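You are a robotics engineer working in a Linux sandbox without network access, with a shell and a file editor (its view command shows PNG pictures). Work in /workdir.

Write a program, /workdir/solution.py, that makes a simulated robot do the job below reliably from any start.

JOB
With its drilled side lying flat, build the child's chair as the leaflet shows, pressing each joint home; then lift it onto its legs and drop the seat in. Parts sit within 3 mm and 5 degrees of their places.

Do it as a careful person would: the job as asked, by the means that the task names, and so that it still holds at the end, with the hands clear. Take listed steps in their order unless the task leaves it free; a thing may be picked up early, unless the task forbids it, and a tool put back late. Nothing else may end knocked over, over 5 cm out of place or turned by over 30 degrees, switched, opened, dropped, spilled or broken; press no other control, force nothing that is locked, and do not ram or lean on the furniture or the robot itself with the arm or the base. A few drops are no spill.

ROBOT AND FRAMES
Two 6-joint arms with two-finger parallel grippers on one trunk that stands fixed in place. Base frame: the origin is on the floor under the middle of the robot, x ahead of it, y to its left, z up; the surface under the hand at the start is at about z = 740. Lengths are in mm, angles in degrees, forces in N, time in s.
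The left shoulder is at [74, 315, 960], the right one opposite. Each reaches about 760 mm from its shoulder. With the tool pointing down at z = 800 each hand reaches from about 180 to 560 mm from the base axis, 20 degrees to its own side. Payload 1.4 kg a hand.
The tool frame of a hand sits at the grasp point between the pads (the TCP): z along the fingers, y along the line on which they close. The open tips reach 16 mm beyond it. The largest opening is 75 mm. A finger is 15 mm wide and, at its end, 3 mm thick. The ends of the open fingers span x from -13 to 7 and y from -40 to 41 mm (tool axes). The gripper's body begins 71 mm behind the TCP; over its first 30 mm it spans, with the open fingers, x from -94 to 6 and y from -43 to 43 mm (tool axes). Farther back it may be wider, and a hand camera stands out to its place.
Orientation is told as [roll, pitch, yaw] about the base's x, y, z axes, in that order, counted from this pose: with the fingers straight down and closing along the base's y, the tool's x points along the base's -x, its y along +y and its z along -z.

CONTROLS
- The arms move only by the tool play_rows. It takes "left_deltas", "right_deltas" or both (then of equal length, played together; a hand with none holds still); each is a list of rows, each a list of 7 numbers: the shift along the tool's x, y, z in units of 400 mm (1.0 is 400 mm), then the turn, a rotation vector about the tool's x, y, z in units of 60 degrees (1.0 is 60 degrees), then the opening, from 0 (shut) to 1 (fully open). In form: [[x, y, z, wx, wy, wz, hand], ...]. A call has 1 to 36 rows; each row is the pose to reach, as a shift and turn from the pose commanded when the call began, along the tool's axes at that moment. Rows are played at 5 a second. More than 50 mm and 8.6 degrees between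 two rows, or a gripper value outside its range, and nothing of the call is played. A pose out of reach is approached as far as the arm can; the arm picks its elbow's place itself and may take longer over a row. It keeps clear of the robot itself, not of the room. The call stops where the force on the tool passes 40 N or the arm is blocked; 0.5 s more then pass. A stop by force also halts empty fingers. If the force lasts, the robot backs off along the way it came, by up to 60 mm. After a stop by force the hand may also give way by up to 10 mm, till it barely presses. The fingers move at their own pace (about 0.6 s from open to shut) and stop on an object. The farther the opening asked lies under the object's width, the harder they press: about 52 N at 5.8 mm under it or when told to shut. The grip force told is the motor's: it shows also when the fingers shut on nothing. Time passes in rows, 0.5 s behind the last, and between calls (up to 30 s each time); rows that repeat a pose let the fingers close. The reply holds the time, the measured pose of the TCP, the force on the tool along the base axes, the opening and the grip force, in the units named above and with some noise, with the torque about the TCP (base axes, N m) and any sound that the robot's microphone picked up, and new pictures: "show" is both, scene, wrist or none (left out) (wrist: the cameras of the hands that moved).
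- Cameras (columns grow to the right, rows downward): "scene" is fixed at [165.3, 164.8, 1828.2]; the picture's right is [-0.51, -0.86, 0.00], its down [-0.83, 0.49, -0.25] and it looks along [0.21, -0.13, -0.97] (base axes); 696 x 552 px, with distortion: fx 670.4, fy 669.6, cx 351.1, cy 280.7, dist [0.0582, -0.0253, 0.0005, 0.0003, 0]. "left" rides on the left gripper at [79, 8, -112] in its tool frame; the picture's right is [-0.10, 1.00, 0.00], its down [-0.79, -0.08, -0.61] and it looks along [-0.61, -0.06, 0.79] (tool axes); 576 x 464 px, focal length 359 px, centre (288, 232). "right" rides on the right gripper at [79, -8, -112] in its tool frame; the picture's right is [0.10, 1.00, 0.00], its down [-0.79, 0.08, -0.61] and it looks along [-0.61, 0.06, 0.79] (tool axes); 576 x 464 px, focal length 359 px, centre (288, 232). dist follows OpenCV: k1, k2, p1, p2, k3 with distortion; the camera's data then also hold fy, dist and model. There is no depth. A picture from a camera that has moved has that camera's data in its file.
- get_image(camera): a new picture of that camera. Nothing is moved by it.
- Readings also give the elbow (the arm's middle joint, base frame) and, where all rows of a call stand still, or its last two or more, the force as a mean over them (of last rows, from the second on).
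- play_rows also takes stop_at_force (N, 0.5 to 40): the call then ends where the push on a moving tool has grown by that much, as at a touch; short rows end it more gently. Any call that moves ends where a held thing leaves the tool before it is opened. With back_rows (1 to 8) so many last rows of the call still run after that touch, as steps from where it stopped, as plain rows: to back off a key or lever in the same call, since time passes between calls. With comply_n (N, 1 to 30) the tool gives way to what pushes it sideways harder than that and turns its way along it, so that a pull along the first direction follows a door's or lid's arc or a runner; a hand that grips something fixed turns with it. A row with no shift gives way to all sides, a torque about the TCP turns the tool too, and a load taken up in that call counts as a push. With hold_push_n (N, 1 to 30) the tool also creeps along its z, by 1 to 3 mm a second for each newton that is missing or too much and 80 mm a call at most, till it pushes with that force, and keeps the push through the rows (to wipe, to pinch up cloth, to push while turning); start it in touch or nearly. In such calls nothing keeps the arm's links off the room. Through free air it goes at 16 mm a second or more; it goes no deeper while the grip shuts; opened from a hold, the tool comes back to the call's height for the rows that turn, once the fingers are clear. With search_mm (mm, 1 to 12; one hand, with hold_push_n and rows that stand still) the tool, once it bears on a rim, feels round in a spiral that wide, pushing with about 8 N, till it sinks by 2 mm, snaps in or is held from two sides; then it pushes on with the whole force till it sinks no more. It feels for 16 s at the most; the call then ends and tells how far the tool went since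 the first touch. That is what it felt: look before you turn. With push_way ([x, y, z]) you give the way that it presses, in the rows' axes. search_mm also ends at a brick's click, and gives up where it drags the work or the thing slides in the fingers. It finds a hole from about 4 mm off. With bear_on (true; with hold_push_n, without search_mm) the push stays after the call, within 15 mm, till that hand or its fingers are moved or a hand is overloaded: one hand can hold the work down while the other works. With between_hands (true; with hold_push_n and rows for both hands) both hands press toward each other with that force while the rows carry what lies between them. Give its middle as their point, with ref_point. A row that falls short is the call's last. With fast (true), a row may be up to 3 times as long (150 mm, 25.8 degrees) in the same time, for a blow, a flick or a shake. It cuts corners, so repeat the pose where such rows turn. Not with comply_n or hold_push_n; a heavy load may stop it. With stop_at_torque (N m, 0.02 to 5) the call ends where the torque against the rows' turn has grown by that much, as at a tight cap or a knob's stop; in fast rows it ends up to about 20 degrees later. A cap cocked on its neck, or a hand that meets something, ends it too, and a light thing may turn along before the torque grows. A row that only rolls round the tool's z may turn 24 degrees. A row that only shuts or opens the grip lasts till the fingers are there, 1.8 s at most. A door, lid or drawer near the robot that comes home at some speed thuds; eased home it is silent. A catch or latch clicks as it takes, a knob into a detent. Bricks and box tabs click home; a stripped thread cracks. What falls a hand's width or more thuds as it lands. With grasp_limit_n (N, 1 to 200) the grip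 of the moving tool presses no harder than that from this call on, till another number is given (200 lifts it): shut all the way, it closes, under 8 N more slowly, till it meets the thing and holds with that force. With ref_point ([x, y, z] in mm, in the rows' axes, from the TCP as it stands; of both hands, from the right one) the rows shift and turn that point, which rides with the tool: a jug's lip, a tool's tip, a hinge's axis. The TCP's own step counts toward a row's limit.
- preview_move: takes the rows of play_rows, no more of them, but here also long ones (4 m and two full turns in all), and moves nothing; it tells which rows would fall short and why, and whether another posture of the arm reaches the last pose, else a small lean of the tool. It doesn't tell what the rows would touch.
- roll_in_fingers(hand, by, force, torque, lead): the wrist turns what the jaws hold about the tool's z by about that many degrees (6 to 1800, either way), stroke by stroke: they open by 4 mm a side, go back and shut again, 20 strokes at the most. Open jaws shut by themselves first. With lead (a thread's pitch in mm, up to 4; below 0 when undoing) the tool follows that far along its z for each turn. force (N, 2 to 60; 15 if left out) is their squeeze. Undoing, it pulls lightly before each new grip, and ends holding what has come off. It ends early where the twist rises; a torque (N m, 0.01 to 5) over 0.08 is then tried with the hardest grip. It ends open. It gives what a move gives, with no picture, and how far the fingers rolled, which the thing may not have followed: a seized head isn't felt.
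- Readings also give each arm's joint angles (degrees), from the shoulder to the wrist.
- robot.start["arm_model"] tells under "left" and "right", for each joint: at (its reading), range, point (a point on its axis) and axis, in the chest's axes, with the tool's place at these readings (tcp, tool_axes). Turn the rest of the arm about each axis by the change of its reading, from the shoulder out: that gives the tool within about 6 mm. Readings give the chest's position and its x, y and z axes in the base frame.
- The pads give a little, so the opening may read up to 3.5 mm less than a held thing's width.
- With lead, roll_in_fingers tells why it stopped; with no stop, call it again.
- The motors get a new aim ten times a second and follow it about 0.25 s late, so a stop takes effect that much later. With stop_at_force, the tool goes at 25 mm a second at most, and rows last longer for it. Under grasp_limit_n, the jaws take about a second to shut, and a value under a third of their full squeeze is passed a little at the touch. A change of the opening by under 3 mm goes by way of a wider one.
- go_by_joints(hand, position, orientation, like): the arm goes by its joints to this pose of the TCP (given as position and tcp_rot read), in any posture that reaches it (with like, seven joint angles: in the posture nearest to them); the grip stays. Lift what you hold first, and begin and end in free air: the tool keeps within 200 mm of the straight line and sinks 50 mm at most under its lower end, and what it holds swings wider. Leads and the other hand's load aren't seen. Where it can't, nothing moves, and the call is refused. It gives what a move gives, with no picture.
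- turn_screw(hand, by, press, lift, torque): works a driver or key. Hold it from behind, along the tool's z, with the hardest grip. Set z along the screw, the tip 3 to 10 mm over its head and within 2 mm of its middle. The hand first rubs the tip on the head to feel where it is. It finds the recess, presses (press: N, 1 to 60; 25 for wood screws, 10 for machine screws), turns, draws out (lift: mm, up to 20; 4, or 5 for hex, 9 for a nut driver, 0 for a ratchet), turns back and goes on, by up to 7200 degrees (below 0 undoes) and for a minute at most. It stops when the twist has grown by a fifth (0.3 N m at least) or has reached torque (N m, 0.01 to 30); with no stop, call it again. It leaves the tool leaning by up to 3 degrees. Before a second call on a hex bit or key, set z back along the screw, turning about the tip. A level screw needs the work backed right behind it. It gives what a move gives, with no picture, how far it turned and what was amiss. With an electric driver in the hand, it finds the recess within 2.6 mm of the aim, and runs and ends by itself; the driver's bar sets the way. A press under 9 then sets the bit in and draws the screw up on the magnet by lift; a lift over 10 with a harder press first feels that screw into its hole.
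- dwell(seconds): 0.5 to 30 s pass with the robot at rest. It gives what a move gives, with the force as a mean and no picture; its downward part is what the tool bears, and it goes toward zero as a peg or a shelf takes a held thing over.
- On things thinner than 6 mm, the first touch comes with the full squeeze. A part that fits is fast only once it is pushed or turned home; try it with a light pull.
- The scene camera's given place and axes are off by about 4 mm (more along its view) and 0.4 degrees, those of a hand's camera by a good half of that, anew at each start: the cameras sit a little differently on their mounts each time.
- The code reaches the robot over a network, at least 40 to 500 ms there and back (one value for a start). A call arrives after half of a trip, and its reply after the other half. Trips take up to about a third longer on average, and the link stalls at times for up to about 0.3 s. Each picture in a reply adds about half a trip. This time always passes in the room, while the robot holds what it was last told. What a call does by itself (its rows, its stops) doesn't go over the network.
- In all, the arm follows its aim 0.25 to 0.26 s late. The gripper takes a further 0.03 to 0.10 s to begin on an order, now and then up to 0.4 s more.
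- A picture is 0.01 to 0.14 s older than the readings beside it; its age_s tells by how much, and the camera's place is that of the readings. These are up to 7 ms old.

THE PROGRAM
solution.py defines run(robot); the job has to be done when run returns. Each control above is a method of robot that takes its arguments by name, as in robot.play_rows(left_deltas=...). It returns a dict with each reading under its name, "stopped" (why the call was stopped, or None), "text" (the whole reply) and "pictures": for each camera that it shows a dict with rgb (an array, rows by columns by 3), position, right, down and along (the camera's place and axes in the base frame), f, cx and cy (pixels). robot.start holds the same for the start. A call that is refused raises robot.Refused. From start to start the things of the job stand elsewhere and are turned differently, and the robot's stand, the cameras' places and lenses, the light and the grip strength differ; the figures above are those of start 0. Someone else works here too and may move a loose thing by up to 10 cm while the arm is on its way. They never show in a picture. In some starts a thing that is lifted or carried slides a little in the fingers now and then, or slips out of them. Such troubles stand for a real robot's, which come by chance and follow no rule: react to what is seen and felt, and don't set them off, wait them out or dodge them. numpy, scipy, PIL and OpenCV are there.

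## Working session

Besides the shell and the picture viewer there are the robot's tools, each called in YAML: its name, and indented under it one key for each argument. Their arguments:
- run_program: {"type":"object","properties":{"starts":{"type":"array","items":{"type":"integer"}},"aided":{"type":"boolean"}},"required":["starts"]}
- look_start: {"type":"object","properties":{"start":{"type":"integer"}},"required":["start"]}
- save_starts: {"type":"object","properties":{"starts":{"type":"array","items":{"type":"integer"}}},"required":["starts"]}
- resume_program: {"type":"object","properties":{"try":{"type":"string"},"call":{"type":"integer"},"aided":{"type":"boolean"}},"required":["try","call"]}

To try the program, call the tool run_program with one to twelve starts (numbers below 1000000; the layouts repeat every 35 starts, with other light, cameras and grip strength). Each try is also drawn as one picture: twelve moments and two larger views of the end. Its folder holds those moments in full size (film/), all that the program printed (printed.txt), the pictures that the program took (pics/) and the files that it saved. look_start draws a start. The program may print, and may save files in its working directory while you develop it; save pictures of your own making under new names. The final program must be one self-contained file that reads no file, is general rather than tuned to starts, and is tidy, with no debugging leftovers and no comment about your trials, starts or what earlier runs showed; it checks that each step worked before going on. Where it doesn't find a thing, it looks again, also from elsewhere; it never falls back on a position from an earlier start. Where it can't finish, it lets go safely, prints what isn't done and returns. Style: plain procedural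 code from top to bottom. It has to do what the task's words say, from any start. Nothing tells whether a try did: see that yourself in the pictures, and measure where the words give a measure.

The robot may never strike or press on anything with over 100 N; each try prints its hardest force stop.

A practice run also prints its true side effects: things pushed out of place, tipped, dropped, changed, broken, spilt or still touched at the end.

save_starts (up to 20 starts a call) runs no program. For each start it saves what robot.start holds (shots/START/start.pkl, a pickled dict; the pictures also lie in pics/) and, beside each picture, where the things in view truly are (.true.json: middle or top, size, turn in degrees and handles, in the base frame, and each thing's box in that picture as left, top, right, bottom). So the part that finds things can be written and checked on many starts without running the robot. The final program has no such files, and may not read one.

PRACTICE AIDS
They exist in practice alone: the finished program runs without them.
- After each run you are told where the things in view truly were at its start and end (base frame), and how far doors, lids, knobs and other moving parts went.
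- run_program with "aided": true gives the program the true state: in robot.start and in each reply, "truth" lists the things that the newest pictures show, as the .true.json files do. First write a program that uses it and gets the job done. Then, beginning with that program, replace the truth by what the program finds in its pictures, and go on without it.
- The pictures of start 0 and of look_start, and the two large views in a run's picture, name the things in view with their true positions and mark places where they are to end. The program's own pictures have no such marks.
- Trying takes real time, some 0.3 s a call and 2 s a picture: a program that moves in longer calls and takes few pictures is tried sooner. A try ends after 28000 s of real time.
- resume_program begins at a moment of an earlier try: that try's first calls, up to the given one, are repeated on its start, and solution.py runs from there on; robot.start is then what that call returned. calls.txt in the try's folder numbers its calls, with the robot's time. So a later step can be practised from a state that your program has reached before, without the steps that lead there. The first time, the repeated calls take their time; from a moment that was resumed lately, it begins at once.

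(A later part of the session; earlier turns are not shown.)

```bash
cd /workdir && cat src/a_geometry.py src/c_belief.py
```

```text
"""Builds the child's chair on its side, stands it on its legs and drops the seat in.

One Kalman filter holds the places of all parts and the errors of the arms and cameras. It is
fed by matching the parts' outlines with the edges in the pictures. Lengths are mm, angles rad.
"""
import contextlib
import itertools

import cv2
import numpy as np
from scipy.spatial import ConvexHull
from scipy.spatial.transform import Rotation

DEG = np.pi / 180
TABLE = 740.0
UP = np.array([0.0, 0.0, 1.0])
RANDOM = np.random.default_rng(0)


class Mishap(Exception):
    """A step did not work out."""


# ---------------------------------------------------------------- geometry


def rot(axis, angle):
    c, s = np.cos(angle), np.sin(angle)
    if axis == 0:
        return np.array([[1, 0, 0], [0, c, -s], [0, s, c]])
    if axis == 1:
        return np.array([[c, 0, s], [0, 1, 0], [-s, 0, c]])
    return np.array([[c, -s, 0], [s, c, 0], [0, 0, 1]])


def pose(R, p=(0, 0, 0)):
    T = np.eye(4)
    T[:3, :3], T[:3, 3] = R, p
    return T


def shift(x, y, z):
    T = np.eye(4)
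    T[:3, 3] = x, y, z
    return T


def turns(n):
    """A full turn about z in n equal steps."""
    return [pose(rot(2, 2 * np.pi * k / n)) for k in range(n)]


def inv(T):
    return pose(T[:3, :3].T, -T[:3, :3].T @ T[:3, 3])


def apply(T, points):
    return np.asarray(points, float) @ T[:3, :3].T + T[:3, 3]


def twist(v):
    """The pose that a shift v[:3] and a rotation vector v[3:] make."""
    return pose(cv2.Rodrigues(np.array(v[3:], float))[0], v[:3])


def untwist(T):
    return np.r_[T[:3, 3], Rotation.from_matrix(T[:3, :3]).as_rotvec()]


def adjoint(T):
    """Carries a small motion from the frame T into the frame that T is given in."""
    x, y, z = T[:3, 3]
    A = np.zeros((6, 6))
    A[:3, :3] = A[3:, 3:] = T[:3, :3]
    A[:3, 3:] = np.array([[0, -z, y], [z, 0, -x], [-y, x, 0]]) @ T[:3, :3]
    return A


def apart(A, B):
    """Distance and angle between two poses."""
    v = untwist(inv(A) @ B)
    return np.linalg.norm(v[:3]), np.linalg.norm(v[3:])


def heading(T):
    return np.arctan2(T[1, 0], T[0, 0])


def wrapped(angle, period=2 * np.pi):
    return (angle + period / 2) % period - period / 2


# ---------------------------------------------------------------- shapes

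MAT, DARK, PALE, CARD, OTHER = range(5)


def solid(corners, colour):
    """A convex body: its faces, its edges and points strung along these."""
    corners = np.array(corners, float)
    planes = np.unique(ConvexHull(corners).equations.round(5) + 0.0, axis=0)
    on = np.abs(corners @ planes[:, :3].T + planes[:, 3]) < 0.03
    edges, points = [], []
    for a, b in itertools.combinations(range(len(planes)), 2):
        ends = np.flatnonzero(on[:, a] & on[:, b])
        if len(ends) == 2:
            p, q = corners[ends]
            edges.append((*ends, a, b))
            points.append(np.linspace(p, q, min(int(np.linalg.norm(q - p) / 7), 60) + 2))
    middle = corners.mean(0)
    return {"corners": corners, "planes": planes, "edges": np.array(edges), "colour": colour,
            "points": np.unique(np.vstack(points), axis=0), "middle": middle,
            "radius": np.linalg.norm(corners - middle, axis=1).max()}


def box(x, y, z, colour=OTHER):
    """Each extent is a pair of limits or half a width."""
    return solid(list(itertools.product(*[e if np.ndim(e) else (-e, e) for e in (x, y, z)])), colour)


def turned(profile, colour, x=0, y=0):
    """A round body from (radius, height) pairs."""
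    return solid([(x + r * np.cos(a), y + r * np.sin(a), z)
                  for r, z in profile for a in np.arange(12) * np.pi / 6], colour)


# A side frame: x from the feet to the top of the back, y towards the chair's front.
FRAME = [box(200, (-110, -82.1), 9, DARK), box((-200, -10), (82.1, 110), 9, DARK),
         box((-46.1, -10.1), 82.1, (-7, 8.1), PALE), box((-154.8, -135.2), 82.1, (-7.8, 7.2), DARK)]
HOLES = np.array([(-28, 96), (-28, -96), (-115, 96), (-115, -96), (85, -96), (168, -96)], float)
RAIL_WIDTHS = (36, 36, 18, 18, 48, 48)
RAILS = {w: [box(w / 2, 9, 110, PALE if w == 36 else DARK)] for w in RAIL_WIDTHS}
DOWEL = [turned([(3, -20), (4.05, -18.5), (4.05, 18.5), (3, 20)], PALE)]
SOCKETS = np.array(list(itertools.product((-45, 0, 45), (-48, -16, 16, 48))), float)
TRAY = [box(65, 68, (3.5, 4.8), CARD)] + [turned([(9, 4), (9, 21)], CARD, x, y) for x, y in SOCKETS]
# The seat: x towards the chair's back, the origin in the middle of its top.
SEAT = [solid([(x, s * y, z) for x, y in ((-112, 123), (-107, 128), (83.5, 128)) for s in (-1, 1) for z in (-9, 0)], PALE),
        box((83.5, 112), 108, (-9, 0), PALE), box(78, (92, 109), (-23, -9)), box(78, (-109, -92), (-23, -9))]
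SEAT_STAND = [box(48, 55, (-69, -9))]

# ---------------------------------------------------------------- what is known

THINGS = {}
ARMS = {}
LENSES = {}
BELIEF = {"mean": np.zeros(0), "cov": np.zeros((0, 0))}
NO_BURDEN = (np.zeros(3), 0.0)
WOBBLE = np.array([0.06, 0.04, 0.05, 0.12, 0.1, 0.1]) * DEG


def spread(mm, degrees):
    return np.r_[np.broadcast_to(mm, 3), np.broadcast_to(degrees, 3) * DEG]


def lying(mm, degrees):
    return spread((mm, mm, 0.1), (0.03, 0.03, degrees))


def add_unknowns(sigma):
    n = len(BELIEF["mean"])
    BELIEF["mean"] = np.pad(BELIEF["mean"], (0, len(sigma)))
    BELIEF["cov"] = np.pad(BELIEF["cov"], (0, len(sigma)))
    BELIEF["cov"][n:, n:] = np.diag(np.square(sigma))
    return slice(n, n + len(sigma))


def true_joints(hand, q, slack=0.0):
    return q + error_terms(hand, q, slack) @ BELIEF["mean"][ARMS[hand]["at"]]


def where(name):
    """The pose in the base frame of a thing, a hand or a camera."""
    if name is None:
        return np.eye(4)
    if name in ARMS:
        arm = ARMS[name]
        return where(name + " base") @ forward(name, arm["q"] + arm["terms"] @ BELIEF["mean"][arm["at"]])
    thing = THINGS[name]
    return where(thing["parent"]) @ thing["T"] @ twist(BELIEF["mean"][thing["at"]])


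def sensitivity(name):
    """How a pose moves, about the base's origin, with each unknown."""
    if name is None:
        return np.zeros((6, len(BELIEF["mean"])))
    if name in ARMS:
        arm = ARMS[name]
        J = sensitivity(name + " base")
        frames = chain(name, arm["q"] + arm["terms"] @ BELIEF["mean"][arm["at"]])
        J[:, arm["at"]] += adjoint(where(name + " base")) @ screws(frames) @ arm["terms"]
        return J
    J = sensitivity(THINGS[name]["parent"])
    J[:, THINGS[name]["at"]] += adjoint(where(name))
    return J


def loosen(name, sigma, frame=None):
    """Allows for an unknown motion of a thing, along and about the axes of a frame."""
    T, at = where(name), THINGS[name]["at"]
    A = adjoint(inv(T) @ (shift(*T[:3, 3]) if frame is None else frame)) * sigma
    BELIEF["cov"][at, at] += A @ A.T


def put(name, T, sigma, parent=None, solids=()):
    """Enters a thing at a pose relative to its parent, forgetting where it was."""
    if name not in THINGS:
        THINGS[name] = {"at": add_unknowns(np.zeros(6)), "solids": solids}
    at = THINGS[name]["at"]
    THINGS[name].update(T=T, parent=parent, lost=False, suspect=False)
    BELIEF["mean"][at] = BELIEF["cov"][at] = BELIEF["cov"][:, at] = 0
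    loosen(name, sigma)


def attach(name, parent):
    """From now on the thing moves with this parent."""
    T, thing = where(name), THINGS[name]
    A = adjoint(inv(T)) @ (sensitivity(name) - sensitivity(parent))
    BELIEF["cov"][thing["at"]] = A @ BELIEF["cov"]
    BELIEF["cov"][:, thing["at"]] = BELIEF["cov"] @ A.T
    thing.update(T=inv(where(parent)) @ T, parent=parent)


def relabel(name, S):
    """Turns the frame of a symmetric thing within the thing."""
    A, at = adjoint(inv(S)), THINGS[name]["at"]
    BELIEF["cov"][at] = A @ BELIEF["cov"][at]
    BELIEF["cov"][:, at] = BELIEF["cov"][:, at] @ A.T
    THINGS[name]["T"] = THINGS[name]["T"] @ S


def doubt(name, other, point):
    """The standard deviations of a point of one thing relative to another, along the base's axes."""
    J = (adjoint(shift(*-point)) @ (sensitivity(name) - sensitivity(other)))[:3]
    return np.sqrt(np.abs(np.diag(J @ BELIEF["cov"] @ J.T)))


def rides_on(name, carrier):
    while name in THINGS and name != carrier:
        name = THINGS[name]["parent"]
    return name == carrier


def is_dowel(name):
    return THINGS[name]["solids"] is DOWEL


def bodies():
    return [name for name, thing in THINGS.items() if thing["solids"] and not thing["lost"]]


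def parts_known():
    return [name for name in bodies() if THINGS[name]["solids"][0]["colour"] != OTHER]


def arm_shapes(hand, q, gap):
    """The (pose, solids) pairs of an arm at these true joint angles; the gripper's body comes first."""
    base = where(hand + " base")
    frames = [base @ T for T in chain(hand, q)]
    return [(frames[k], LINKS[k]) for k in (6, 3, 2, 1)] + fingers(frames[6], gap)


def present_arm(hand):
    arm = ARMS[hand]
    return arm_shapes(hand, arm["q"] + arm["terms"] @ BELIEF["mean"][arm["at"]], arm["gap"])


def joints_for(hand, T):
    """The joint readings at which the tool truly has this pose."""
    q = inverse(hand, inv(where(hand + " base")) @ T)
    return 2 * q - true_joints(hand, q)


def read_pose(reply, hand):
    R = Rotation.from_euler("xyz", reply[hand + "_tcp_rot"], degrees=True).as_matrix()
    return pose(R @ rot(1, np.pi), reply[hand + "_position"])


def take_readings(reply):
    for hand, arm in ARMS.items():
        q = inverse(hand, read_pose(reply, hand))
        moved = q - arm["q"]
        keep = np.exp(-np.abs(moved).max() / (15 * DEG)) * (0.8 if np.abs(moved).max() > 0.3 * DEG else 0.97)
        last = slice(arm["at"].stop - 6, arm["at"].stop)
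        BELIEF["mean"][last] *= keep
        BELIEF["cov"][last] *= keep
        BELIEF["cov"][:, last] *= keep
        BELIEF["cov"][last, last] += np.diag(WOBBLE ** 2) * (1 - keep ** 2)
        slack = np.clip(arm["slack"] - moved / (0.13 * DEG), -1, 1)
        arm.update(q=q, slack=slack, terms=error_terms(hand, q, slack), gap=reply[hand + "_finger_gap"],
                   force=np.array(reply.get(hand + "_mean force", reply[hand + "_force"])))


def begin_belief(start):
    scene = start["pictures"]["scene"]
    axes = Rotation.from_matrix(np.transpose([scene["right"], scene["down"], scene["along"]])).as_matrix()
    put("scene camera", pose(axes, scene["position"]), spread(5, 0.4))
    put("trunk", np.eye(4), np.zeros(6), solids=TRUNK)
    for hand in SIDE:
        q = inverse(hand, read_pose(start, hand))
        sigma = np.r_[1, 1, 1, 2.5, 2.5, 2.5, 0, 0.06, 0.06, 0.4, 0.4, 0.4, [0.08] * 6, [0.25] * 6] * DEG
        at = add_unknowns(np.r_[sigma, WOBBLE])
        BELIEF["mean"][at][12:18] = np.array([0.13, 0, 0, 0.1, 0.05, 0.05]) * DEG
        ARMS[hand] = {"at": at, "q": q, "aim": q, "slack": np.zeros(6), "bias": np.zeros(6), "opening": 75.0,
                      "holds": None, "adrift": False, "burden": NO_BURDEN}
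        put(hand + " base", np.eye(4), np.zeros(6))
        loosen(hand + " base", spread(6, (0.5, 0.5, 0.1)), shift(*shoulder(hand)))
    take_readings(start)
    for hand in SIDE:
        put(hand + " camera", camera_mount(hand), spread(2.3, 0.15), hand)
    for camera in ("scene", "left", "right"):
        LENSES[camera] = {"at": add_unknowns([0.002, 0.4, 0.3]), "mat": None}
```

```bash
cd /workdir && cat src/g_handle.py
```

```text
# ---------------------------------------------------------------- choosing a grasp

WOOD = 5.4e-6
SPARE, LEAST_SPARE = 17, 9
NO_PLAN = {"cost": np.inf}
ALONG_PADS = np.array([1, 0, 1, 0, 1, 0])
SLIDE = spread((2.5, 0.3, 2.5), (0.5, 1.5, 0.5))


def cheapest_first(options):
    return sorted((option for option in options if option[0] < np.inf), key=lambda option: option[0])


def strain(hand, T, centre=None, weight=0):
    """A cost that grows as a pose, with a weight at a centre in the tool's frame, nears the end of the arm's reach."""
    q = inverse(hand, inv(THINGS[hand + " base"]["T"]) @ T) - BELIEF["mean"][ARMS[hand]["at"]][:6]
    free = leeway(q)
    if weight > 2 and free > 0:
        if overload(hand, q, centre, weight) > 1 or wrench(hand, q, centre, weight) > 200:
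            return np.inf
        free = min(free, leeway(q - sag(hand, q, centre, weight)) + 2 * DEG)
    return np.inf if free < 3 * DEG else max(0, 1 - free / (25 * DEG)) ** 2


def crowding(hand, T, around, opening):
    """A cost that grows as the arm comes near the obstacles."""
    room = clearance(hand, joints_for(hand, T), around, 22, opening=opening)
    return np.inf if room < 8 else 2 * (1 - room / 22) ** 2


def exits(T):
    """Directions along the pads in which open fingers may leave a grasp: back along the tool, or more upward."""
    upward = UP - T[2, 1] * T[:3, 1]
    ways = np.array([up * upward - (1 - up) * T[:3, 2] for up in (0, 0.3, 0.6, 0.9)])
    return ways / np.linalg.norm(ways, axis=1)[:, None]


def drawn_back(hand, T):
    """A pose within reach to which the hand can leave a grasp, or None."""
    return next((P for P in (shift(*way * 50) @ T for way in exits(T)) if strain(hand, P) < 1), None)


def way_out(hand, T, around, opening):
    options = []
    for k, way in enumerate(exits(T)):
        poses = [shift(*way * s) @ T for s in np.linspace(0, 50, 5)[1:]]
        costs = [min(strain(hand, P) + 4 * crowding(hand, P, around, opening), 20) for P in poses]
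        options.append((0.1 * k + np.mean(costs), way))
    return cheapest_first(options)[0][1]


def clear_of_arm(hand, name, T, tool):
    links = arm_shapes(hand, inverse(hand, tool), 0)[1:4]
    return gap_between(placed(links), placed([(T @ S, solids) for S, solids in cargo(name)]), 20) >= 20


def choose(hands, name, grasps, stations, rises):
    """The best way to hold a thing at each of several stations and to raise it there. A grasp is a cost,
    a tool pose in the thing's frame and a width; a station lists costs and poses that would do for the thing."""
    options, load, (centre, weight) = [], placed(cargo(name)), heft(name)
    for hand, (cost, G, width) in itertools.product(hands, grasps):
        ranked, cost = [], cost + 0.5 * JOB["setbacks"] * RANDOM.random()
        for station, rise in zip(stations, np.broadcast_to(rises, len(stations))):
            reached = []
            for c, T in cheapest_first((c + strain(hand, T @ G), T) for c, T in station):
                tools = [T @ G, shift(0, 0, rise) @ T @ G, drawn_back(hand, T @ G)]
                c += strain(hand, tools[1], apply(inv(G), centre), weight)
                reached.append((np.inf if tools[2] is None else c, T, tools))
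            ranked.append(cheapest_first(reached))
            if not ranked[-1]:
                break
        else:
            if gap_between(placed([(G, LINKS[6])]), load, 8) >= 8 and gap_between(placed(fingers(G, width + SPARE)), load, 5) >= 5:
                options += [(cost + risk + sum(poses[0][0] for poses in ranked), ranked,
                             {"name": name, "hand": hand, "G": G, "width": width, "spare": spare, "poses": []})
                            for risk, spare in ((0, SPARE), (1.5, LEAST_SPARE))]
    best, around = NO_PLAN, {hand: obstacles(hand, name, parked=True) for hand in hands}
    for bound, ranked, plan in cheapest_first(options):
        for poses in ranked:
            bound -= poses[0][0]
            least, chosen = best["cost"] - bound, None
            for cost, T, tools in poses:
                for P, share in zip(tools, (1, 0.5, 0.5)):
                    if cost < least:
                        cost += share * crowding(plan["hand"], P, around[plan["hand"]], plan["width"] + plan["spare"])
                if cost < least and clear_of_arm(plan["hand"], name, T, tools[0]):
                    least, chosen = cost, T
            if chosen is None:
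                break
            bound += least
            plan["poses"].append(chosen)
        else:
            best = dict(plan, cost=bound)
    return best


def headroom(hand, T, burden):
    """How far to raise a load from the table: 40 mm, unless the wrist comes to its end before."""
    return next((z for z in range(40, 20, -4) if strain(hand, shift(0, 0, z) @ T, *burden) < np.inf), 20)


def has_way(plan):
    """Whether the arm has a free way from a plan's second station to the first with the thing, and on to its rest without."""
    name, hand, G = plan["name"], plan["hand"], plan["G"]
    (centre, weight), end = heft(name), plan["poses"][0]
    burden = apply(inv(G), centre), weight
    start, goal = (joints_for(hand, shift(0, 0, headroom(hand, T @ G, burden)) @ T @ G) for T in plan["poses"][:2])
    note('way?', 'plan', hand, float(plan['cost']), G[:3, 2], G[:3, 3], start / DEG, goal / DEG)  #DEV
    if not find_way(hand, start, goal, obstacles(hand, name, parked=True), [(inv(G) @ S, solids) for S, solids in cargo(name)],
                    burden, plan["width"]):
        return False
    around = obstacles(hand, name, parked=True, more=[(end @ S, solids) for S, solids in cargo(name)])
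    opening = plan["width"] + plan["spare"]
    start = joints_for(hand, shift(*way_out(hand, end @ G, around, opening) * 50) @ end @ G)
    return bool(find_way(hand, np.clip(start, LOW, HIGH), REST[hand], around, [], NO_BURDEN, opening))


def heft(carrier):
    """The centre of mass and the weight of the wood that rides on a hand or a part."""
    pieces = [(apply(T, s["middle"]), np.ptp(s["corners"], axis=0).prod() * WOOD) for T, solids in cargo(carrier) for s in solids]
    if not pieces:
        raise Mishap(f"{carrier} is not found")
    centres, weights = zip(*pieces)
    return np.average(centres, axis=0, weights=weights), sum(weights)


def on_table(points, margin):
    ring = np.array([S[:2, 0] * margin for S in turns(8)])
    cells = np.clip((points[:, None, :2] + ring - GRID[0, 0]) / 2, 0, np.array(GRID.shape[:2]) - 1).astype(int)
    return JOB["table"][tuple(cells.T)].all()


def free_spots(name, spots, gap):
    """Those of the poses at which a thing rests safely on the table, this far from all else and with nothing over it."""
    around, load, centre = obstacles("right", name, parked=True), cargo(name), heft(name)[0]
    for T in spots:
        if on_table(apply(T, [centre]), 50) and all(
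                gap_between(placed([(shift(0, 0, z) @ T @ S, s) for S, s in load]), around, gap) >= gap for z in (0, 45)):
            yield T


# ---------------------------------------------------------------- handling


def support_of(name):
    """The thing on the table that carries this one."""
    while THINGS[name]["parent"] in THINGS:
        name = THINGS[name]["parent"]
    return name


def missed(name):
    THINGS[support_of(name)]["suspect"] = True
    return Mishap(f"{name} is not where it was")


def grasp(robot, plan):
    """Takes hold of a thing as planned. Gives the hand."""
    if plan is NO_PLAN:
        raise Mishap("no arm gets at the part")
    name, hand, G, width = (plan[key] for key in ("name", "hand", "G", "width"))
    note('plan', name, hand, float(plan["cost"]), plan["spare"], G[:3, 2], G[:3, 3], *[(joints_for(hand, T @ G) / DEG).round() for T in plan["poses"]])  #DEV
    arm = ARMS[hand]
    park(robot, PARTNER[hand])
    arm.update(opening=min(width + plan["spare"], 75), spare=plan["spare"])
    way = way_out(hand, where(name) @ G, obstacles(hand, parked=True), arm["opening"])
    reply = travel(robot, hand, joints_for(hand, shift(*way * 50) @ where(name) @ G), "wrist")
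    loosen(support_of(name), lying(3, 1))
    if not sees(view_in(reply, hand), name):
        raise missed(name)
    if not sees(view_in(ease(robot, hand, shift(*way * min(3 * width, 38)) @ where(name) @ G, "wrist", 0.8), hand), name):
        raise missed(name)
    note('doubt', doubt(name, hand, apply(where(name), G[:3, 3])))  #DEV
    if doubt(name, hand, apply(where(name), G[:3, 3])).max() > 2:
        track(picture(robot, "scene"))
        note('doubt2', doubt(name, hand, apply(where(name), G[:3, 3])))  #DEV
        if doubt(name, hand, apply(where(name), G[:3, 3])).max() > 2 and not JOB["setbacks"]:
            THINGS[support_of(name)]["suspect"] = True
            raise Mishap(f"too little of {name} is in sight")
    for _ in range(3):
        ease(robot, hand, where(name) @ G, learn=0.4)
        if not 1.2 + width / 20 < apart(where(hand), where(name) @ G)[0] < 7:
            break
    if apart(where(hand), where(name) @ G)[0] > 5:
        raise missed(name)
    set_jaws(robot, hand, 0)
    note('grasped', name, arm['gap'], truth(name))  #DEV
    if not width - 4.5 < arm["gap"] < width + 3:
        if is_dowel(name) and arm["gap"] < 3 and JOB["setbacks"]:
            attach(name, None)
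        raise missed(name)
    arm.update({"holds": name, "width": arm["gap"], "empty bias": arm["bias"], "source": (THINGS[name]["parent"], THINGS[name]["T"])})
    attach(name, hand)
    loosen(name, spread((0.4, 1.2, 0.4), 1.5), where(hand))
    return hand


def is_heavy(hand):
    return ARMS[hand]["burden"][1] > 1.5


def settle(hand, G):
    """The pads bring a light thing to their middle and turn it flat against themselves."""
    name = ARMS[hand]["holds"]
    put(name, twist(untwist(THINGS[name]["T"] @ G) * ALONG_PADS) @ inv(G), np.zeros(6), hand)
    loosen(name, spread((1.5, 0.1, 1.5), (0.2, 1.5, 0.2)), where(hand))


def check_hold(hand, view):
    """Feels whether the hand still holds its thing, and sees how that sits in the fingers.
    Whether a dowel has slid shows only from the side."""
    name = ARMS[hand]["holds"]
    feel_hold(hand)
    shares = track(view)
    if shares.get(name, 1) < 0.6 and (not is_dowel(name) or view["camera"] == PARTNER[hand]):
        cov, was, fits = BELIEF["cov"].copy(), THINGS[name]["T"], []
        loosen(name, spread((6, 0.5, 6), (2, 7, 2)) * (1 if is_heavy(hand) else ALONG_PADS), where(hand))
        for turn in (0, 12, -12, 24, -24, 36, -36) if view["camera"] == PARTNER[hand] else (0,):
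            THINGS[name]["T"] = pose(rot(1, turn * DEG)) @ was
            fits.append((best_match(view, [name])[2].get(name, 0) - 0.25 * bool(turn), THINGS[name]["T"]))
            if fits[-1][0] > 0.7:
                break
        share, THINGS[name]["T"] = max(fits, key=lambda fit: fit[0])
        if share > shares[name] + 0.2:
            note('SLID', name, [round(fit[0], 2) for fit in fits])  #DEV
            return track(view)
        note('NOT SLID', name)  #DEV
        BELIEF["cov"], THINGS[name]["T"] = cov, was
    return shares


def lift(robot, hand, height):
    """Raises what a hand holds, drawing it out first if something overhangs it."""
    name = ARMS[hand]["holds"]
    ARMS[hand]["burden"] = heft(hand)
    if ARMS[hand]["source"][0] is None and not rides_on("upper", "lower"):
        draws = [shift(way * s, 0, 2) for s in range(0, 80, 8) for way in (-1, 1)]
        clear = next(free_spots(name, [D @ where(name) for D in draws], 5), where(name))
        if apart(clear, where(name))[0] > 5:
            ease(robot, hand, clear @ inv(THINGS[name]["T"]))
    check_hold(hand, view_in(glide(robot, hand, shift(0, 0, height) @ where(hand), "wrist", 8), hand))
    note('lifted', truth(name), where(hand)[:3, 3], ARMS[hand]['force'], ARMS[hand]['burden'])  #DEV


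def release(robot, hand, onto, spare=None, way=None):
    """Lets go of a thing that now rests on another, or on the table, and draws back."""
    arm = ARMS[hand]
    name, heavy = arm["holds"], is_heavy(hand)
    attach(name, onto)
    arm.update(holds=None, burden=NO_BURDEN, bias=arm["empty bias"])
    if heavy:
        ease(robot, hand, where(hand))
    set_jaws(robot, hand, arm["width"] + (spare or arm["spare"] + 1))
    loosen(name, spread(1, 1))
    return draw_back(robot, hand, way)


def draw_back(robot, hand, way=None):
    if way is None:
        way = way_out(hand, where(hand), obstacles(hand, parked=True), ARMS[hand]["opening"])
    return glide(robot, hand, shift(*way * 50) @ where(hand), "wrist", 9)


def holding_at(hand, base, S):
    """The tool's pose at which what it holds has the pose S in the frame of base."""
    return where(base) @ S @ inv(THINGS[ARMS[hand]["holds"]]["T"])


def offsets(name, base, S, points):
    """How far points of a thing are from where the pose S in the frame of base has them."""
    return apply(inv(where(base)) @ where(name), points) - apply(S, points)


def watch(robot, hand, points, swerve=0.0):
    """A view of points of what a hand holds, from the other hand if that can have one."""
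    points = apply(where(ARMS[hand]["holds"]), points)
    return look_at(robot, PARTNER[hand], points, 190 + np.ptp(points, axis=0).max() / 2, swerve, 35 * DEG) or picture(robot, "scene")


def bring_near(robot, hand, base, S, watched=None):
    """Carries what a hand holds to the pose S in the frame of base. Gives the camera that watches these points of it.
    A dowel is watched only if it looks amiss."""
    name, watcher = ARMS[hand]["holds"], None
    reply = travel(robot, hand, joints_for(hand, holding_at(hand, base, S)), "wrist")
    loosen(name, SLIDE * (0.3 if is_dowel(name) else 1), where(hand))
    loosen(support_of(base), lying(3, 1))
    shares = check_hold(hand, view_in(reply, hand))
    if is_dowel(name) and shares.get(name, 1) < 0.45:
        note('AMISS', shares[name])  #DEV
        loosen(name, SLIDE, where(hand))
        watched = [(0, 0, -20)]
    if watched is not None:
        view = watch(robot, hand, watched)
        watcher = view["camera"]
        shares.update(check_hold(hand, view))
    if shares.get(base, 1) < 0.4:
        raise missed(base)
    return watcher


def line_up(robot, hand, base, S, tips, watcher, axes=(0, 1)):
    """Moves what a hand holds till its points tips are seen where the pose S has them, along these axes of base.
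    Tells whether they are near enough."""
    name = ARMS[hand]["holds"]
    for k in range(5):
        if leeway(joints_for(hand, holding_at(hand, base, S))) < -3 * DEG:
            raise Mishap(f"the {hand} arm cannot bring {name} to its place")
        reply = ease(robot, hand, holding_at(hand, base, S), "wrist", 0.7)
        feel_hold(hand)
        track(view_in(reply, hand))
        if watcher:
            check_hold(hand, picture(robot, watcher))
        note('look', offsets(name, base, S, tips).ravel(), doubt(name, base, apply(where(name), tips[0])), truth(name), truth(base))  #DEV
        off = np.linalg.norm(offsets(name, base, S, tips)[:, axes], axis=1).max()
        if off < 0.9 + 0.15 * k:
            break
    return off < 3.5 and doubt(name, base, apply(where(name), tips[0]))[:2].max() < 4


def mate(robot, hand, base, S, tips, depth, watched=None):
    """Lowers what a hand holds to the pose S in the frame of base. Its points tips engage this far above that."""
    def sink(height):
        ease(robot, hand, holding_at(hand, base, shift(0, 0, height) @ S), pace=5)
        note('entered', offsets(name, base, S, tips).ravel(), truth(name))  #DEV
        return offsets(name, base, S, tips)[:, 2].mean()

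    def astray():
        """Whether it has gone down beside its place."""
        if watcher and np.linalg.norm(offsets(name, base, S, tips)[:, :2].mean(0)) > 3.5:
            loosen(support_of(base), lying(3, 1))
            check_hold(hand, picture(robot, watcher))
            note('ASTRAY?', offsets(name, base, S, tips).ravel())  #DEV
        return np.linalg.norm(offsets(name, base, S, tips)[:, :2].mean(0)) > 8

    name = ARMS[hand]["holds"]
    watcher = bring_near(robot, hand, base, shift(0, 0, depth + 22) @ S, watched)
    for attempt in range(4):
        if attempt:
            note('AGAIN', name)  #DEV
            glide(robot, hand, holding_at(hand, base, shift(0, 0, depth + 10) @ S))
            loosen(name, SLIDE, where(hand))
            loosen(support_of(base), lying(3, 1))
            view = watch(robot, hand, tips if watched is None else watched, (0, 0.6, -0.6)[attempt - 1])
            watcher = view["camera"]
            check_hold(hand, view)
        if not line_up(robot, hand, base, shift(0, 0, depth + 5) @ S, tips, watcher):
            continue
        left = sink(depth - 10)
        if left > depth - 3:
            note('STIR')  #DEV
            touching = holding_at(hand, base, shift(0, 0, min(left, depth + 3) - 1.5) @ S)
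            stir(robot, hand, touching, apply(where(name), tips).mean(0), 4.5 + attempt)
            left = sink(depth - 10)
        for height in (-2, -5):
            if 2 < left < depth - 1.5:
                left = sink(max(height, left - 18))
        if left < depth - 9 and not astray():
            return
    raise Mishap(f"{name} does not go home")


def snap_home(robot, hand, point, forces):
    """Presses harder and harder till a joint is heard to snap."""
    for force in forces:
        if not HEARD["snap"]:
            press(robot, hand, point, force)
    return HEARD["snap"]


def set_down(robot, hand, T):
    """Lays what a hand holds on the table at the pose T."""
    name = ARMS[hand]["holds"]
    height = headroom(hand, holding_at(hand, None, T), ARMS[hand]["burden"])
    reply = travel(robot, hand, joints_for(hand, holding_at(hand, None, shift(0, 0, height) @ T)), "wrist")
    loosen(name, spread((2.5, 0.3, 2.5), 2), where(hand))
    check_hold(hand, view_in(reply, hand))
    note('hover', untwist(inv(T) @ where(name)) / spread(1, 1), truth(name))  #DEV
    ease(robot, hand, holding_at(hand, None, shift(0, 0, 20) @ T), learn=0.7)
    ease(robot, hand, holding_at(hand, None, T))
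    note('down', untwist(inv(T) @ where(name)) / spread(1, 1), truth(name))  #DEV
    if np.dot(apart(where(name), T), (1, 150)) > 35:
        raise Mishap(f"{name} does not come down on the table")
    reply = release(robot, hand, None)
    put(name, T, lying(4, 2))
    if not sees(view_in(reply, hand), name):
        raise missed(name)


def carry(robot, plan):
    """Takes a thing from its plan's second station to the first, on the table."""
    hand = grasp(robot, plan)
    lift(robot, hand, headroom(hand, where(hand), heft(hand)))
    set_down(robot, hand, plan["poses"][0])


def lay_handier(robot, name, spots, plan_laying, plan_from, gain=0.8):
    """Lays a thing at the one of these spots from which it is best taken further, if that is enough of a gain."""
    layings = (plan_laying(name, spot) for spot in spots)
    layings = list(itertools.islice((plan for plan in layings if plan is not NO_PLAN), 70))
    least = min((plan["cost"] for plan in layings), default=0)
    then = plan_from([(0.5 * (plan["cost"] - least), plan["poses"][0]) for plan in layings])
    if then["cost"] < plan_from([(0, where(name))])["cost"] - gain:
        laying = min(layings, key=lambda plan: apart(plan["poses"][0], then["poses"][1])[0])
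        if name.startswith("rail") or has_way(laying):
            carry(robot, laying)
```

```bash
cd /workdir && cat /tmp/o1.txt /tmp/o2.txt | grep -v -E "^ +(plan|x) " | cut -c1-250 | head -30; cat dev/endsim.py; sed -n 1,330p src/h_build.py
```

```text
   chair [510. -35.] 64
4 [563.  72.] ok 127s sim 1540 lR1.0 dR0.7 dL1.6 dL0.3 dL0.1 dL0.2 dL0.2 rR1.8 rL0.4 rR1.8 rR0.5 rR3.0 rL0.4 rR1.9 rR0.4 rR0.5 rR1.5 rR0.5 rR0.4 rR1.5 rR0.5 dL1.2 dR1.6 dL1.1 dR1.4 dL1.4 dL1.2 dL1.1 dL0.9 uR1.7 jR0.3 jR0.2 jR0.2 jR0.2 jR0.4 jR0.5 xR1
   chair [480. 229.] 81
14 [499. 346.] ok 120s sim 1440 dR0.6 dL0.6 dL0.3 dL0.1 dL0.2 dL0.2 rR1.0 rR0.7 rR2.0 rR0.5 rR1.0 rR0.6 rR2.1 rR0.4 rR1.8 rR0.5 rR0.4 rR1.5 rR0.3 dL1.4 dR1.5 dL1.3 dR1.4 dL1.3 dL1.1 dL0.9 dL0.9 uL2.1 jR0.2 jR0.2 jR0.2 jR0.2 jR0.3 jR0.5 xR0.7 lR0.7 sR
exec(open('/workdir/dev/fake.py').read())
import io
def cheat(r):
    for h in SIDE: park(r,h)
    for k in range(6):
        put(f'rail {k}',rail_place(k),np.zeros(6),'lower')
        for top in (0,1): b,S,_=socket(k,top); put(f'dowel {k+6*top}',S,np.zeros(6),b)
    put('upper',UPPER_PLACE,np.zeros(6),'lower')
def chair(T=None):
    T=where('lower') if T is None else T; return apply(T,(0,0,119))[:2],round(np.arctan2(T[1,1],T[0,1])/DEG-90)%360
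def review(r):
    for h in SIDE: park(r,h)
    for t in THINGS.values(): t['suspect']=False
def prep(s,seed):
    global RANDOM
    RANDOM=np.random.default_rng(s); setup(s,seed); lay_out_side(None); cheat(None); PLANS.clear()
if __name__=='__main__':
  for a in sys.argv[1:]:
    seed,s=divmod(int(a),35); t=time.time(); prep(s,seed); o=io.StringIO(); at=where('lower')[:2,3]
    TRIES=2
    with contextlib.redirect_stdout(o): ok=persist(FAKE,stand_up) and persist(FAKE,drop_seat_in); stand_back(FAKE)
    fl=lambda p:next((f'{x:.1f}' for x in p if isinstance(x,float)),'')
    print(a,s,at,int(JOB['edge']),'ok' if ok else 'FAIL',f'{time.time()-t:.0f}s',*chair(),' '.join(p[1][0]+''.join(x[0].upper() for x in p if isinstance(x,str) and x in SIDE)+fl(p)+(f'{p[6]}{(p[5]*10).round()}'.replace(' ','').replace('.',',') if p[1]=='lower' else '') for p in PLANS if p[1]!='x'),o.getvalue().replace('\n',' ').replace('Setback: ','')[:150],flush=True)
# ---------------------------------------------------------------- the drilled side


def frame_grasps():
    """Grasps from above, across the pale rail or a leg of a side frame, about where it balances."""
    spots = [(abs(y + 23) / 30, (-28, y, 1), np.pi / 2, 36) for y in (-38, -23, -8)] + [(0.5, (-64, y, 1), 0, 28) for y in (-96, 96)]
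    return [(cost + abs(lean) / 150, tool_pose(point, yaw + flip, lean * DEG) @ shift(0, 0, -10), width)
            for cost, point, yaw, width in spots for flip in (0, np.pi) for lean in range(-50, 51, 10)]


def awkwardness(T):
    """Nothing if the arms reach all joints of a side frame at this pose."""
    far = np.linalg.norm((apply(T, (*HOLES[5], 0)) - shoulder("right"))[:2])
    near = max(380, JOB["edge"] + 140)
    return max(0, far - 555) / 30 + max(0, near - T[0, 3]) / 12 + max(0, T[0, 3] - 430) / 20 + max(0, abs(heading(T)) / DEG - 8) / 6


def lay_out_side(robot):
    """Brings the drilled side, feet first, to where the arms reach all its holes."""
    while awkwardness(where("lower")) > 0.5:
        now = where("lower")
        spots = [pose(rot(2, yaw * DEG), (x, now[1, 3] + y, TABLE + 9))
                 for x in range(380, 441, 12) for y in range(-48, 49, 8) for yaw in (0, 3, -3, 7, -7, 12, -12, 18, -18, 25, -25)]
        spots = list(free_spots("lower", [T for T in spots if awkwardness(T) < awkwardness(now) - 0.4], 9))
        station = [(awkwardness(T) + abs(heading(T)) + cost, T)
                   for cost, some in ((0, free_spots("lower", spots, 20)), (0.4, spots)) for T in some]
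        plan = choose(SIDE, "lower", frame_grasps(), [station, [(0, now)]], 40)
        if plan is NO_PLAN:
            return
        carry(robot, plan)


# ---------------------------------------------------------------- dowels


def rail_place(k):
    return shift(*HOLES[k], 119)


def socket(k, top):
    """The part that has a hole, a dowel's pose in it, and its depth."""
    return (f"rail {k}", shift(0, 0, 104), 26) if top else ("lower", shift(*HOLES[k], 15), 14)


def dowel_in(hole):
    base, S, _ = hole
    return next((name for name in bodies() if is_dowel(name) and THINGS[name]["parent"] == base
                 and apart(THINGS[name]["T"], S)[0] < 20), None)


def dowel_grasps(source):
    """Grasps near the top of a dowel, and the poses that it may be taken to have. Of a lying one, x points down."""
    if source[2, 2] > 0.7:
        return ([(abs(lean - 25) / 60, tool_pose((0, 0, 18), 0, lean * DEG) @ shift(0, 0, -8), 8) for lean in range(-5, 66, 10)],
                [source @ S for S in turns(24)])
    tools = [tool_pose((0, 0, 0), 0, lean * DEG) for lean in range(45, 96, 10)]
    level = pose(rot(2, np.arctan2(source[1, 2], source[0, 2])) @ rot(1, np.pi / 2), source[:3, 3])
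    return [(0, shift(*(2.5, 0, 12) - apply(G, (7, 0, 16))) @ G, 8) for G in tools], [level, level @ pose(rot(0, np.pi))]


def plan_dowel(name, source, hole):
    grasps, sources = dowel_grasps(source)
    plans = []
    for hand in SIDE:
        stations = [[(0.3 * abs(wrapped(heading(T) - bearing(hand, T[:3, 3]))) * T[2, 2], T) for T in poses]
                    for poses in (sources, [where(hole[0]) @ hole[1] @ S for S in turns(24)])]
        plans.append(choose([hand], name, grasps, stations, 48))
    return min(plans, key=lambda plan: plan["cost"])


def check_standing(robot, name, nearer, view):
    """Makes sure that a dowel or a rail shows where it was stood, in this view or from elsewhere."""
    shares = [track(view).get(name, -1)]
    for hand, swerve, dip in ((nearer, 0.5, 45), (PARTNER[nearer], 0, 30), (nearer, -0.6, 30)):
        if max(shares) < 0.45:
            park(robot, PARTNER[hand])
            other = look_at(robot, hand, apply(where(name), (0, 0, 14 if is_dowel(name) else 110)), 170, swerve, dip * DEG)
            shares.append(track(other).get(name, -1) if other else -1)
    note('placed', shares, truth(name), truth('lower'))  #DEV
    if 0 <= max(shares) < 0.45:
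        attach(name, None)
        raise missed(name)


def move_dowel(robot, name, hole):
    base, _, depth = hole
    plan = plan_dowel(name, where(name), hole)
    if plan is NO_PLAN:
        raise Mishap(f"no arm can take {name} to its hole")
    relabel(name, inv(where(name)) @ plan["poses"][0])
    S = inv(where(base)) @ plan["poses"][1]
    hand = grasp(robot, plan)
    lift(robot, hand, 45)
    mate(robot, hand, base, S, [(0, 0, -20)], depth)
    press(robot, hand, where(name)[:3, 3], 8)
    reply = release(robot, hand, base)
    put(name, S, spread(0.3, 0.5), base)
    loosen("lower", lying(2.5, 0.8))
    check_standing(robot, name, hand, view_in(reply, hand))


def fit_dowel(robot, k, top):
    """Puts a dowel in a hole; one that no arm can take there goes by way of another hole."""
    hole = socket(k, top)
    if dowel_in(hole):
        return
    spare = [name for name in bodies() if is_dowel(name) and THINGS[name]["parent"] in ("tray", None)]
    if not spare:
        raise Mishap("a dowel is missing")
    name = min(spare, key=lambda name: (THINGS[name]["parent"] == "tray", where(name)[0, 3] + where(name)[1, 3] / 10))
    direct = plan_dowel(name, where(name), hole)["cost"]
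    if direct > 1.8:
        stops = [socket(j, top) for j in range(6) if j != k and not dowel_in(socket(j, top))]
        relays = cheapest_first((max(plan_dowel(name, where(name), stop)["cost"],
                                     plan_dowel(name, where(stop[0]) @ stop[1], hole)["cost"]), stop) for stop in stops)
        if relays and relays[0][0] < direct - 0.6:
            move_dowel(robot, name, relays[0][1])
    move_dowel(robot, name, hole)


# ---------------------------------------------------------------- rails


def rail_grasps(name, heights, leans):
    """Grasps across a lying rail. The leans are those of the tool once the rail stands."""
    half = THINGS[name]["solids"][0]["corners"].max(0)
    flat = int(abs(where(name)[2, 1]) > 0.7)
    return [(abs(z) / 400, turns(4)[flat] @ tool_pose((min(0, half[flat] - 20), 0, z), 0, lean * DEG, roll), 2 * half[1 - flat])
            for z in heights for lean in leans for roll in (0, np.pi)]


def either_way(T, cost=0.0):
    return [(cost, T @ S) for S in turns(2)]


def plan_squaring(k, T, share=1.0):
    """Takes a rail that stands at the pose T by its top and turns it by this share of the way into line."""
    grasps = [(abs(lean) / 100 + 0.1 * (n % 2), tool_pose((0, 0, 102), n * np.pi / 2, lean * DEG), (18, RAIL_WIDTHS[k])[n % 2])
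              for n in range(4) for lean in range(-60, 71, 10)]
    place = where("lower") @ rail_place(k)
    yaw = heading(inv(place) @ T)
    ends = [(0.2 * abs(turn), place @ pose(rot(2, yaw + share * turn))) for turn in wrapped(np.array([0, np.pi]) - yaw)]
    return choose(SIDE, f"rail {k}", grasps, [[(0, T)], ends], 0)


def plan_standing(k, sources):
    """A rail may be stood out of line, if it could be turned back even from a little farther."""
    grasps = rail_grasps(f"rail {k}", (-60, -30, 0, 30, 60, 90), range(35, 116, 10))
    place = where("lower") @ rail_place(k)
    stands = either_way(place)
    for yaw in np.r_[-75:0:15, 15:91:15] * DEG:
        stands += either_way(place @ pose(rot(2, yaw)), 0.7 + plan_squaring(k, place @ pose(rot(2, 1.06 * yaw)))["cost"])
    sources = [option for cost, T in sources for option in either_way(T, cost)]
    return choose(SIDE, f"rail {k}", grasps, [cheapest_first(stands), sources], 50)


def plan_rail_laying(name, spot):
    grasps = [(cost, S @ G, width) for cost, G, width in rail_grasps(name, (-90, -50, 0, 50, 90), range(60, 121, 15)) for S in turns(2)
              if (where(name) @ S)[2, :3] @ G[:3, 2] < 0]
    return choose(SIDE, name, grasps, [[(0, spot)], [(0, where(name))]], 40)


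def slip_on_dowel(robot, hand, S):
    mate(robot, hand, "lower", shift(0, 0, 7) @ S, [(0, 0, -110)], 19, [(0, 0, z) for z in (-130, -114)])


def leave_rail(robot, hand, k):
    """Lets go of a rail on its dowel. Till it has snapped home it may lean and turn."""
    name, reply = f"rail {k}", release(robot, hand, "lower")
    put(name, rail_place(k) @ pose(rot(2, heading(THINGS[name]["T"]))), spread((0.5, 0.5, 0.4), (0.15, 0.15, 3)), "lower")
    THINGS[name]["fast"] = HEARD["snap"]
    if not HEARD["snap"]:
        loosen(name, spread(0.7, 3.5), where(name) @ shift(0, 0, -110))
    loosen("lower", lying(2.5, 0.8))
    seen = sees(view_in(reply, hand), name)
    note('left', HEARD, untwist(inv(rail_place(k)) @ THINGS[name]["T"]) / spread(1, 1), truth(name), truth('lower'))  #DEV
    if not seen:
        raise missed(name)


def askew(name):
    return abs(wrapped(heading(inv(where("lower")) @ where(name)), np.pi))


def shift_rail(robot, k, gap, gain):
    name = f"rail {k}"
    now = where(name)
    spots = (pose(rot(2, yaw) @ now[:3, :3], (x, y, now[2, 3]))
             for x, y, yaw in RANDOM.uniform((250, -600, -np.pi), (650, 400, np.pi), (6000, 3)))
    lay_handier(robot, name, free_spots(name, spots, gap), plan_rail_laying, lambda sources: plan_standing(k, sources), gain)


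def stand_rail(robot, k):
    """Stands a rail on its dowel. If it is in line it is pressed home, else let go of before it can snap."""
    name = f"rail {k}"
    plan = plan_standing(k, [(0, where(name))])
    if plan["cost"] > 3.3:
        shift_rail(robot, k, 18, 0.8)
        plan = plan_standing(k, [(0, where(name))])
    if plan is NO_PLAN:
        beside = cheapest_first((apart(where(f"rail {j}"), where(name))[0], j) for j in range(6)
                                if j != k and not rides_on(f"rail {j}", "lower"))
        if beside and JOB["setbacks"]:
            shift_rail(robot, beside[0][1], 35, -np.inf)
        raise Mishap(f"no arm can take {name} to its dowel")
    relabel(name, inv(where(name)) @ plan["poses"][1])
    S = inv(where("lower")) @ plan["poses"][0]
    hand = grasp(robot, plan)
    settle(hand, plan["G"])
    lift(robot, hand, 50)
    HEARD["snap"] = False
    slip_on_dowel(robot, hand, S)
    if askew(name) < 2 * DEG:
        ease(robot, hand, holding_at(hand, "lower", S), pace=5)
        snap_home(robot, hand, where(name)[:3, 3], (8, 13))
    leave_rail(robot, hand, k)


def square_rail(robot, k):
    """Takes a standing rail by its top, turns it in line with the leg and presses it home.
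    One that has given trouble is first lifted off and put on its dowel anew."""
    name = f"rail {k}"
    if JOB["setbacks"]:
        loosen(name, spread(0, 3), where(name) @ shift(0, 0, -110))
        check_standing(robot, name, "right", picture(robot, "scene"))
    plan, back = plan_squaring(k, where(name)), inv(where("lower"))
    if plan is NO_PLAN:
        plan = plan_squaring(k, where(name), 0.3)
    loosen(name, spread(0, (1.5, 1.5, 1)), where(name) @ shift(0, 0, -110))
    HEARD["snap"] = False
    hand = grasp(robot, plan)
    S = back @ plan["poses"][1]
    ARMS[hand]["burden"] = heft(hand)
    glide(robot, hand, shift(0, 0, 5) @ where(hand))
    if THINGS[name]["presses"]:
        loosen(name, spread(0.5, 2.5), where(hand))
        glide(robot, hand, shift(0, 0, 35) @ where(hand))
        slip_on_dowel(robot, hand, S)
    for _ in range(3):
        if not HEARD["snap"]:
            reply = ease(robot, hand, holding_at(hand, "lower", shift(0, 0, 6) @ S), "wrist", pace=10)
            loosen("lower", lying(1.5, 0.5))
            check_hold(hand, view_in(reply, hand))
            note('twisted', untwist(inv(where("lower") @ S) @ where(name)) / spread(1, 1), truth(name), truth('lower'))  #DEV
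            if askew(name) < 1.5 * DEG:
                ease(robot, hand, holding_at(hand, "lower", S), pace=5)
                snap_home(robot, hand, where(name)[:3, 3], (12, 20))
                break
    THINGS[name]["presses"] += 1
    leave_rail(robot, hand, k)


def in_place(name, S):
    distance, angle = apart(where(name), where("lower") @ S)
    return distance < 1.8 and angle < 2.5 * DEG


def fit_rail(robot, k):
    """A rail counts as home if it was heard to snap, or if it stands true after being pressed twice."""
    def home():
        return rail["fast"] or rail["presses"] > 1 and any(in_place(f"rail {k}", S) for _, S in either_way(rail_place(k)))

    rail = THINGS[f"rail {k}"]
    if rail["parent"] != "lower":
        rail.update(fast=False, presses=0)
        stand_rail(robot, k)
    if not home():
        square_rail(robot, k)
    if not home():
        raise Mishap(f"rail {k} does not snap home")


# ---------------------------------------------------------------- the second side

UPPER_PLACE = shift(0, 0, 238)


def plan_upper(sources):
    return choose(SIDE, "upper", frame_grasps(), [[(0, where("lower") @ UPPER_PLACE)], sources], 36)


def plan_frame_laying(name, spot):
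    return choose(SIDE, name, frame_grasps(), [[(0, spot)], [(0, where(name))]], 40)


def fit_upper(robot):
    now = where("upper")
    if THINGS["upper"]["parent"] == "lower":
        return
    if plan_upper([(0, now)])["cost"] > 3:
        spots = (shift(x, y, 0) @ now @ pose(rot(2, yaw)) for x, y, yaw in RANDOM.normal(size=(4000, 3)) * (80, 80, 0.5))
        lay_handier(robot, "upper", free_spots("upper", spots, 15), plan_frame_laying, plan_upper)
    hand = grasp(robot, plan_upper([(0, where("upper"))]))
    lift(robot, hand, 50)
    checkpoint('upper held')  #DEV
    HEARD["snap"] = False
    mate(robot, hand, "lower", shift(0, 0, 1) @ UPPER_PLACE, np.c_[HOLES, np.full(6, -9)][[2, 3, 5]], 13, np.c_[HOLES, np.full(6, -25)])
    checkpoint('upper on')  #DEV
    snap_home(robot, hand, where(hand)[:3, 3], (12, 20))
    reply = release(robot, hand, "lower")
    put("upper", UPPER_PLACE, spread((0.5, 0.5, 3), (1, 1, 0.2)), "lower")
    loosen("lower", lying(2.5, 0.8))
    track(view_in(reply, hand))
    note('upper', HEARD, untwist(inv(UPPER_PLACE) @ THINGS["upper"]["T"]) / spread(1, 1), truth("upper"), truth('lower'))  #DEV


def press_joint(robot, k):
    """Presses the second side down on a rail with shut fingertips."""
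    def tips(yaw, lean, height):
        return tool_pose(apply(where("upper"), (*HOLES[k], 9 + height)), yaw, lean) @ shift(-7, 0, -16)

    options = []
    for hand in SIDE:
        around, ahead = obstacles(hand, parked=True), bearing(hand, tips(0, 0, 0)[:3, 3])
        for swerve, lean in itertools.product(np.arange(-30, 31, 15) * DEG, np.arange(5, 66, 10) * DEG):
            T = tips(ahead + swerve, lean, 30)
            options.append((abs(swerve) + abs(lean - 0.25) + strain(hand, T) + crowding(hand, T, around, 0), hand, ahead + swerve, lean))
    if not cheapest_first(options):
        raise Mishap(f"no arm reaches joint {k}")
    _, hand, yaw, lean = cheapest_first(options)[0]
    note('plan', 'joint', hand, float(_), lean / DEG)  #DEV
    park(robot, PARTNER[hand])
    ARMS[hand]["opening"] = 0
    reply = travel(robot, hand, joints_for(hand, tips(yaw, lean, 30)), "wrist")
    loosen("lower", lying(2, 0.6))
    track(view_in(reply, hand))
    ease(robot, hand, tips(yaw, lean, 0))
    press(robot, hand, apply(where("upper"), (*HOLES[k], 9)), min(24, 12 / np.sin(lean)))
    glide(robot, hand, tips(yaw, lean, 35))
    note('joint', k, HEARD, truth("upper"))  #DEV
```

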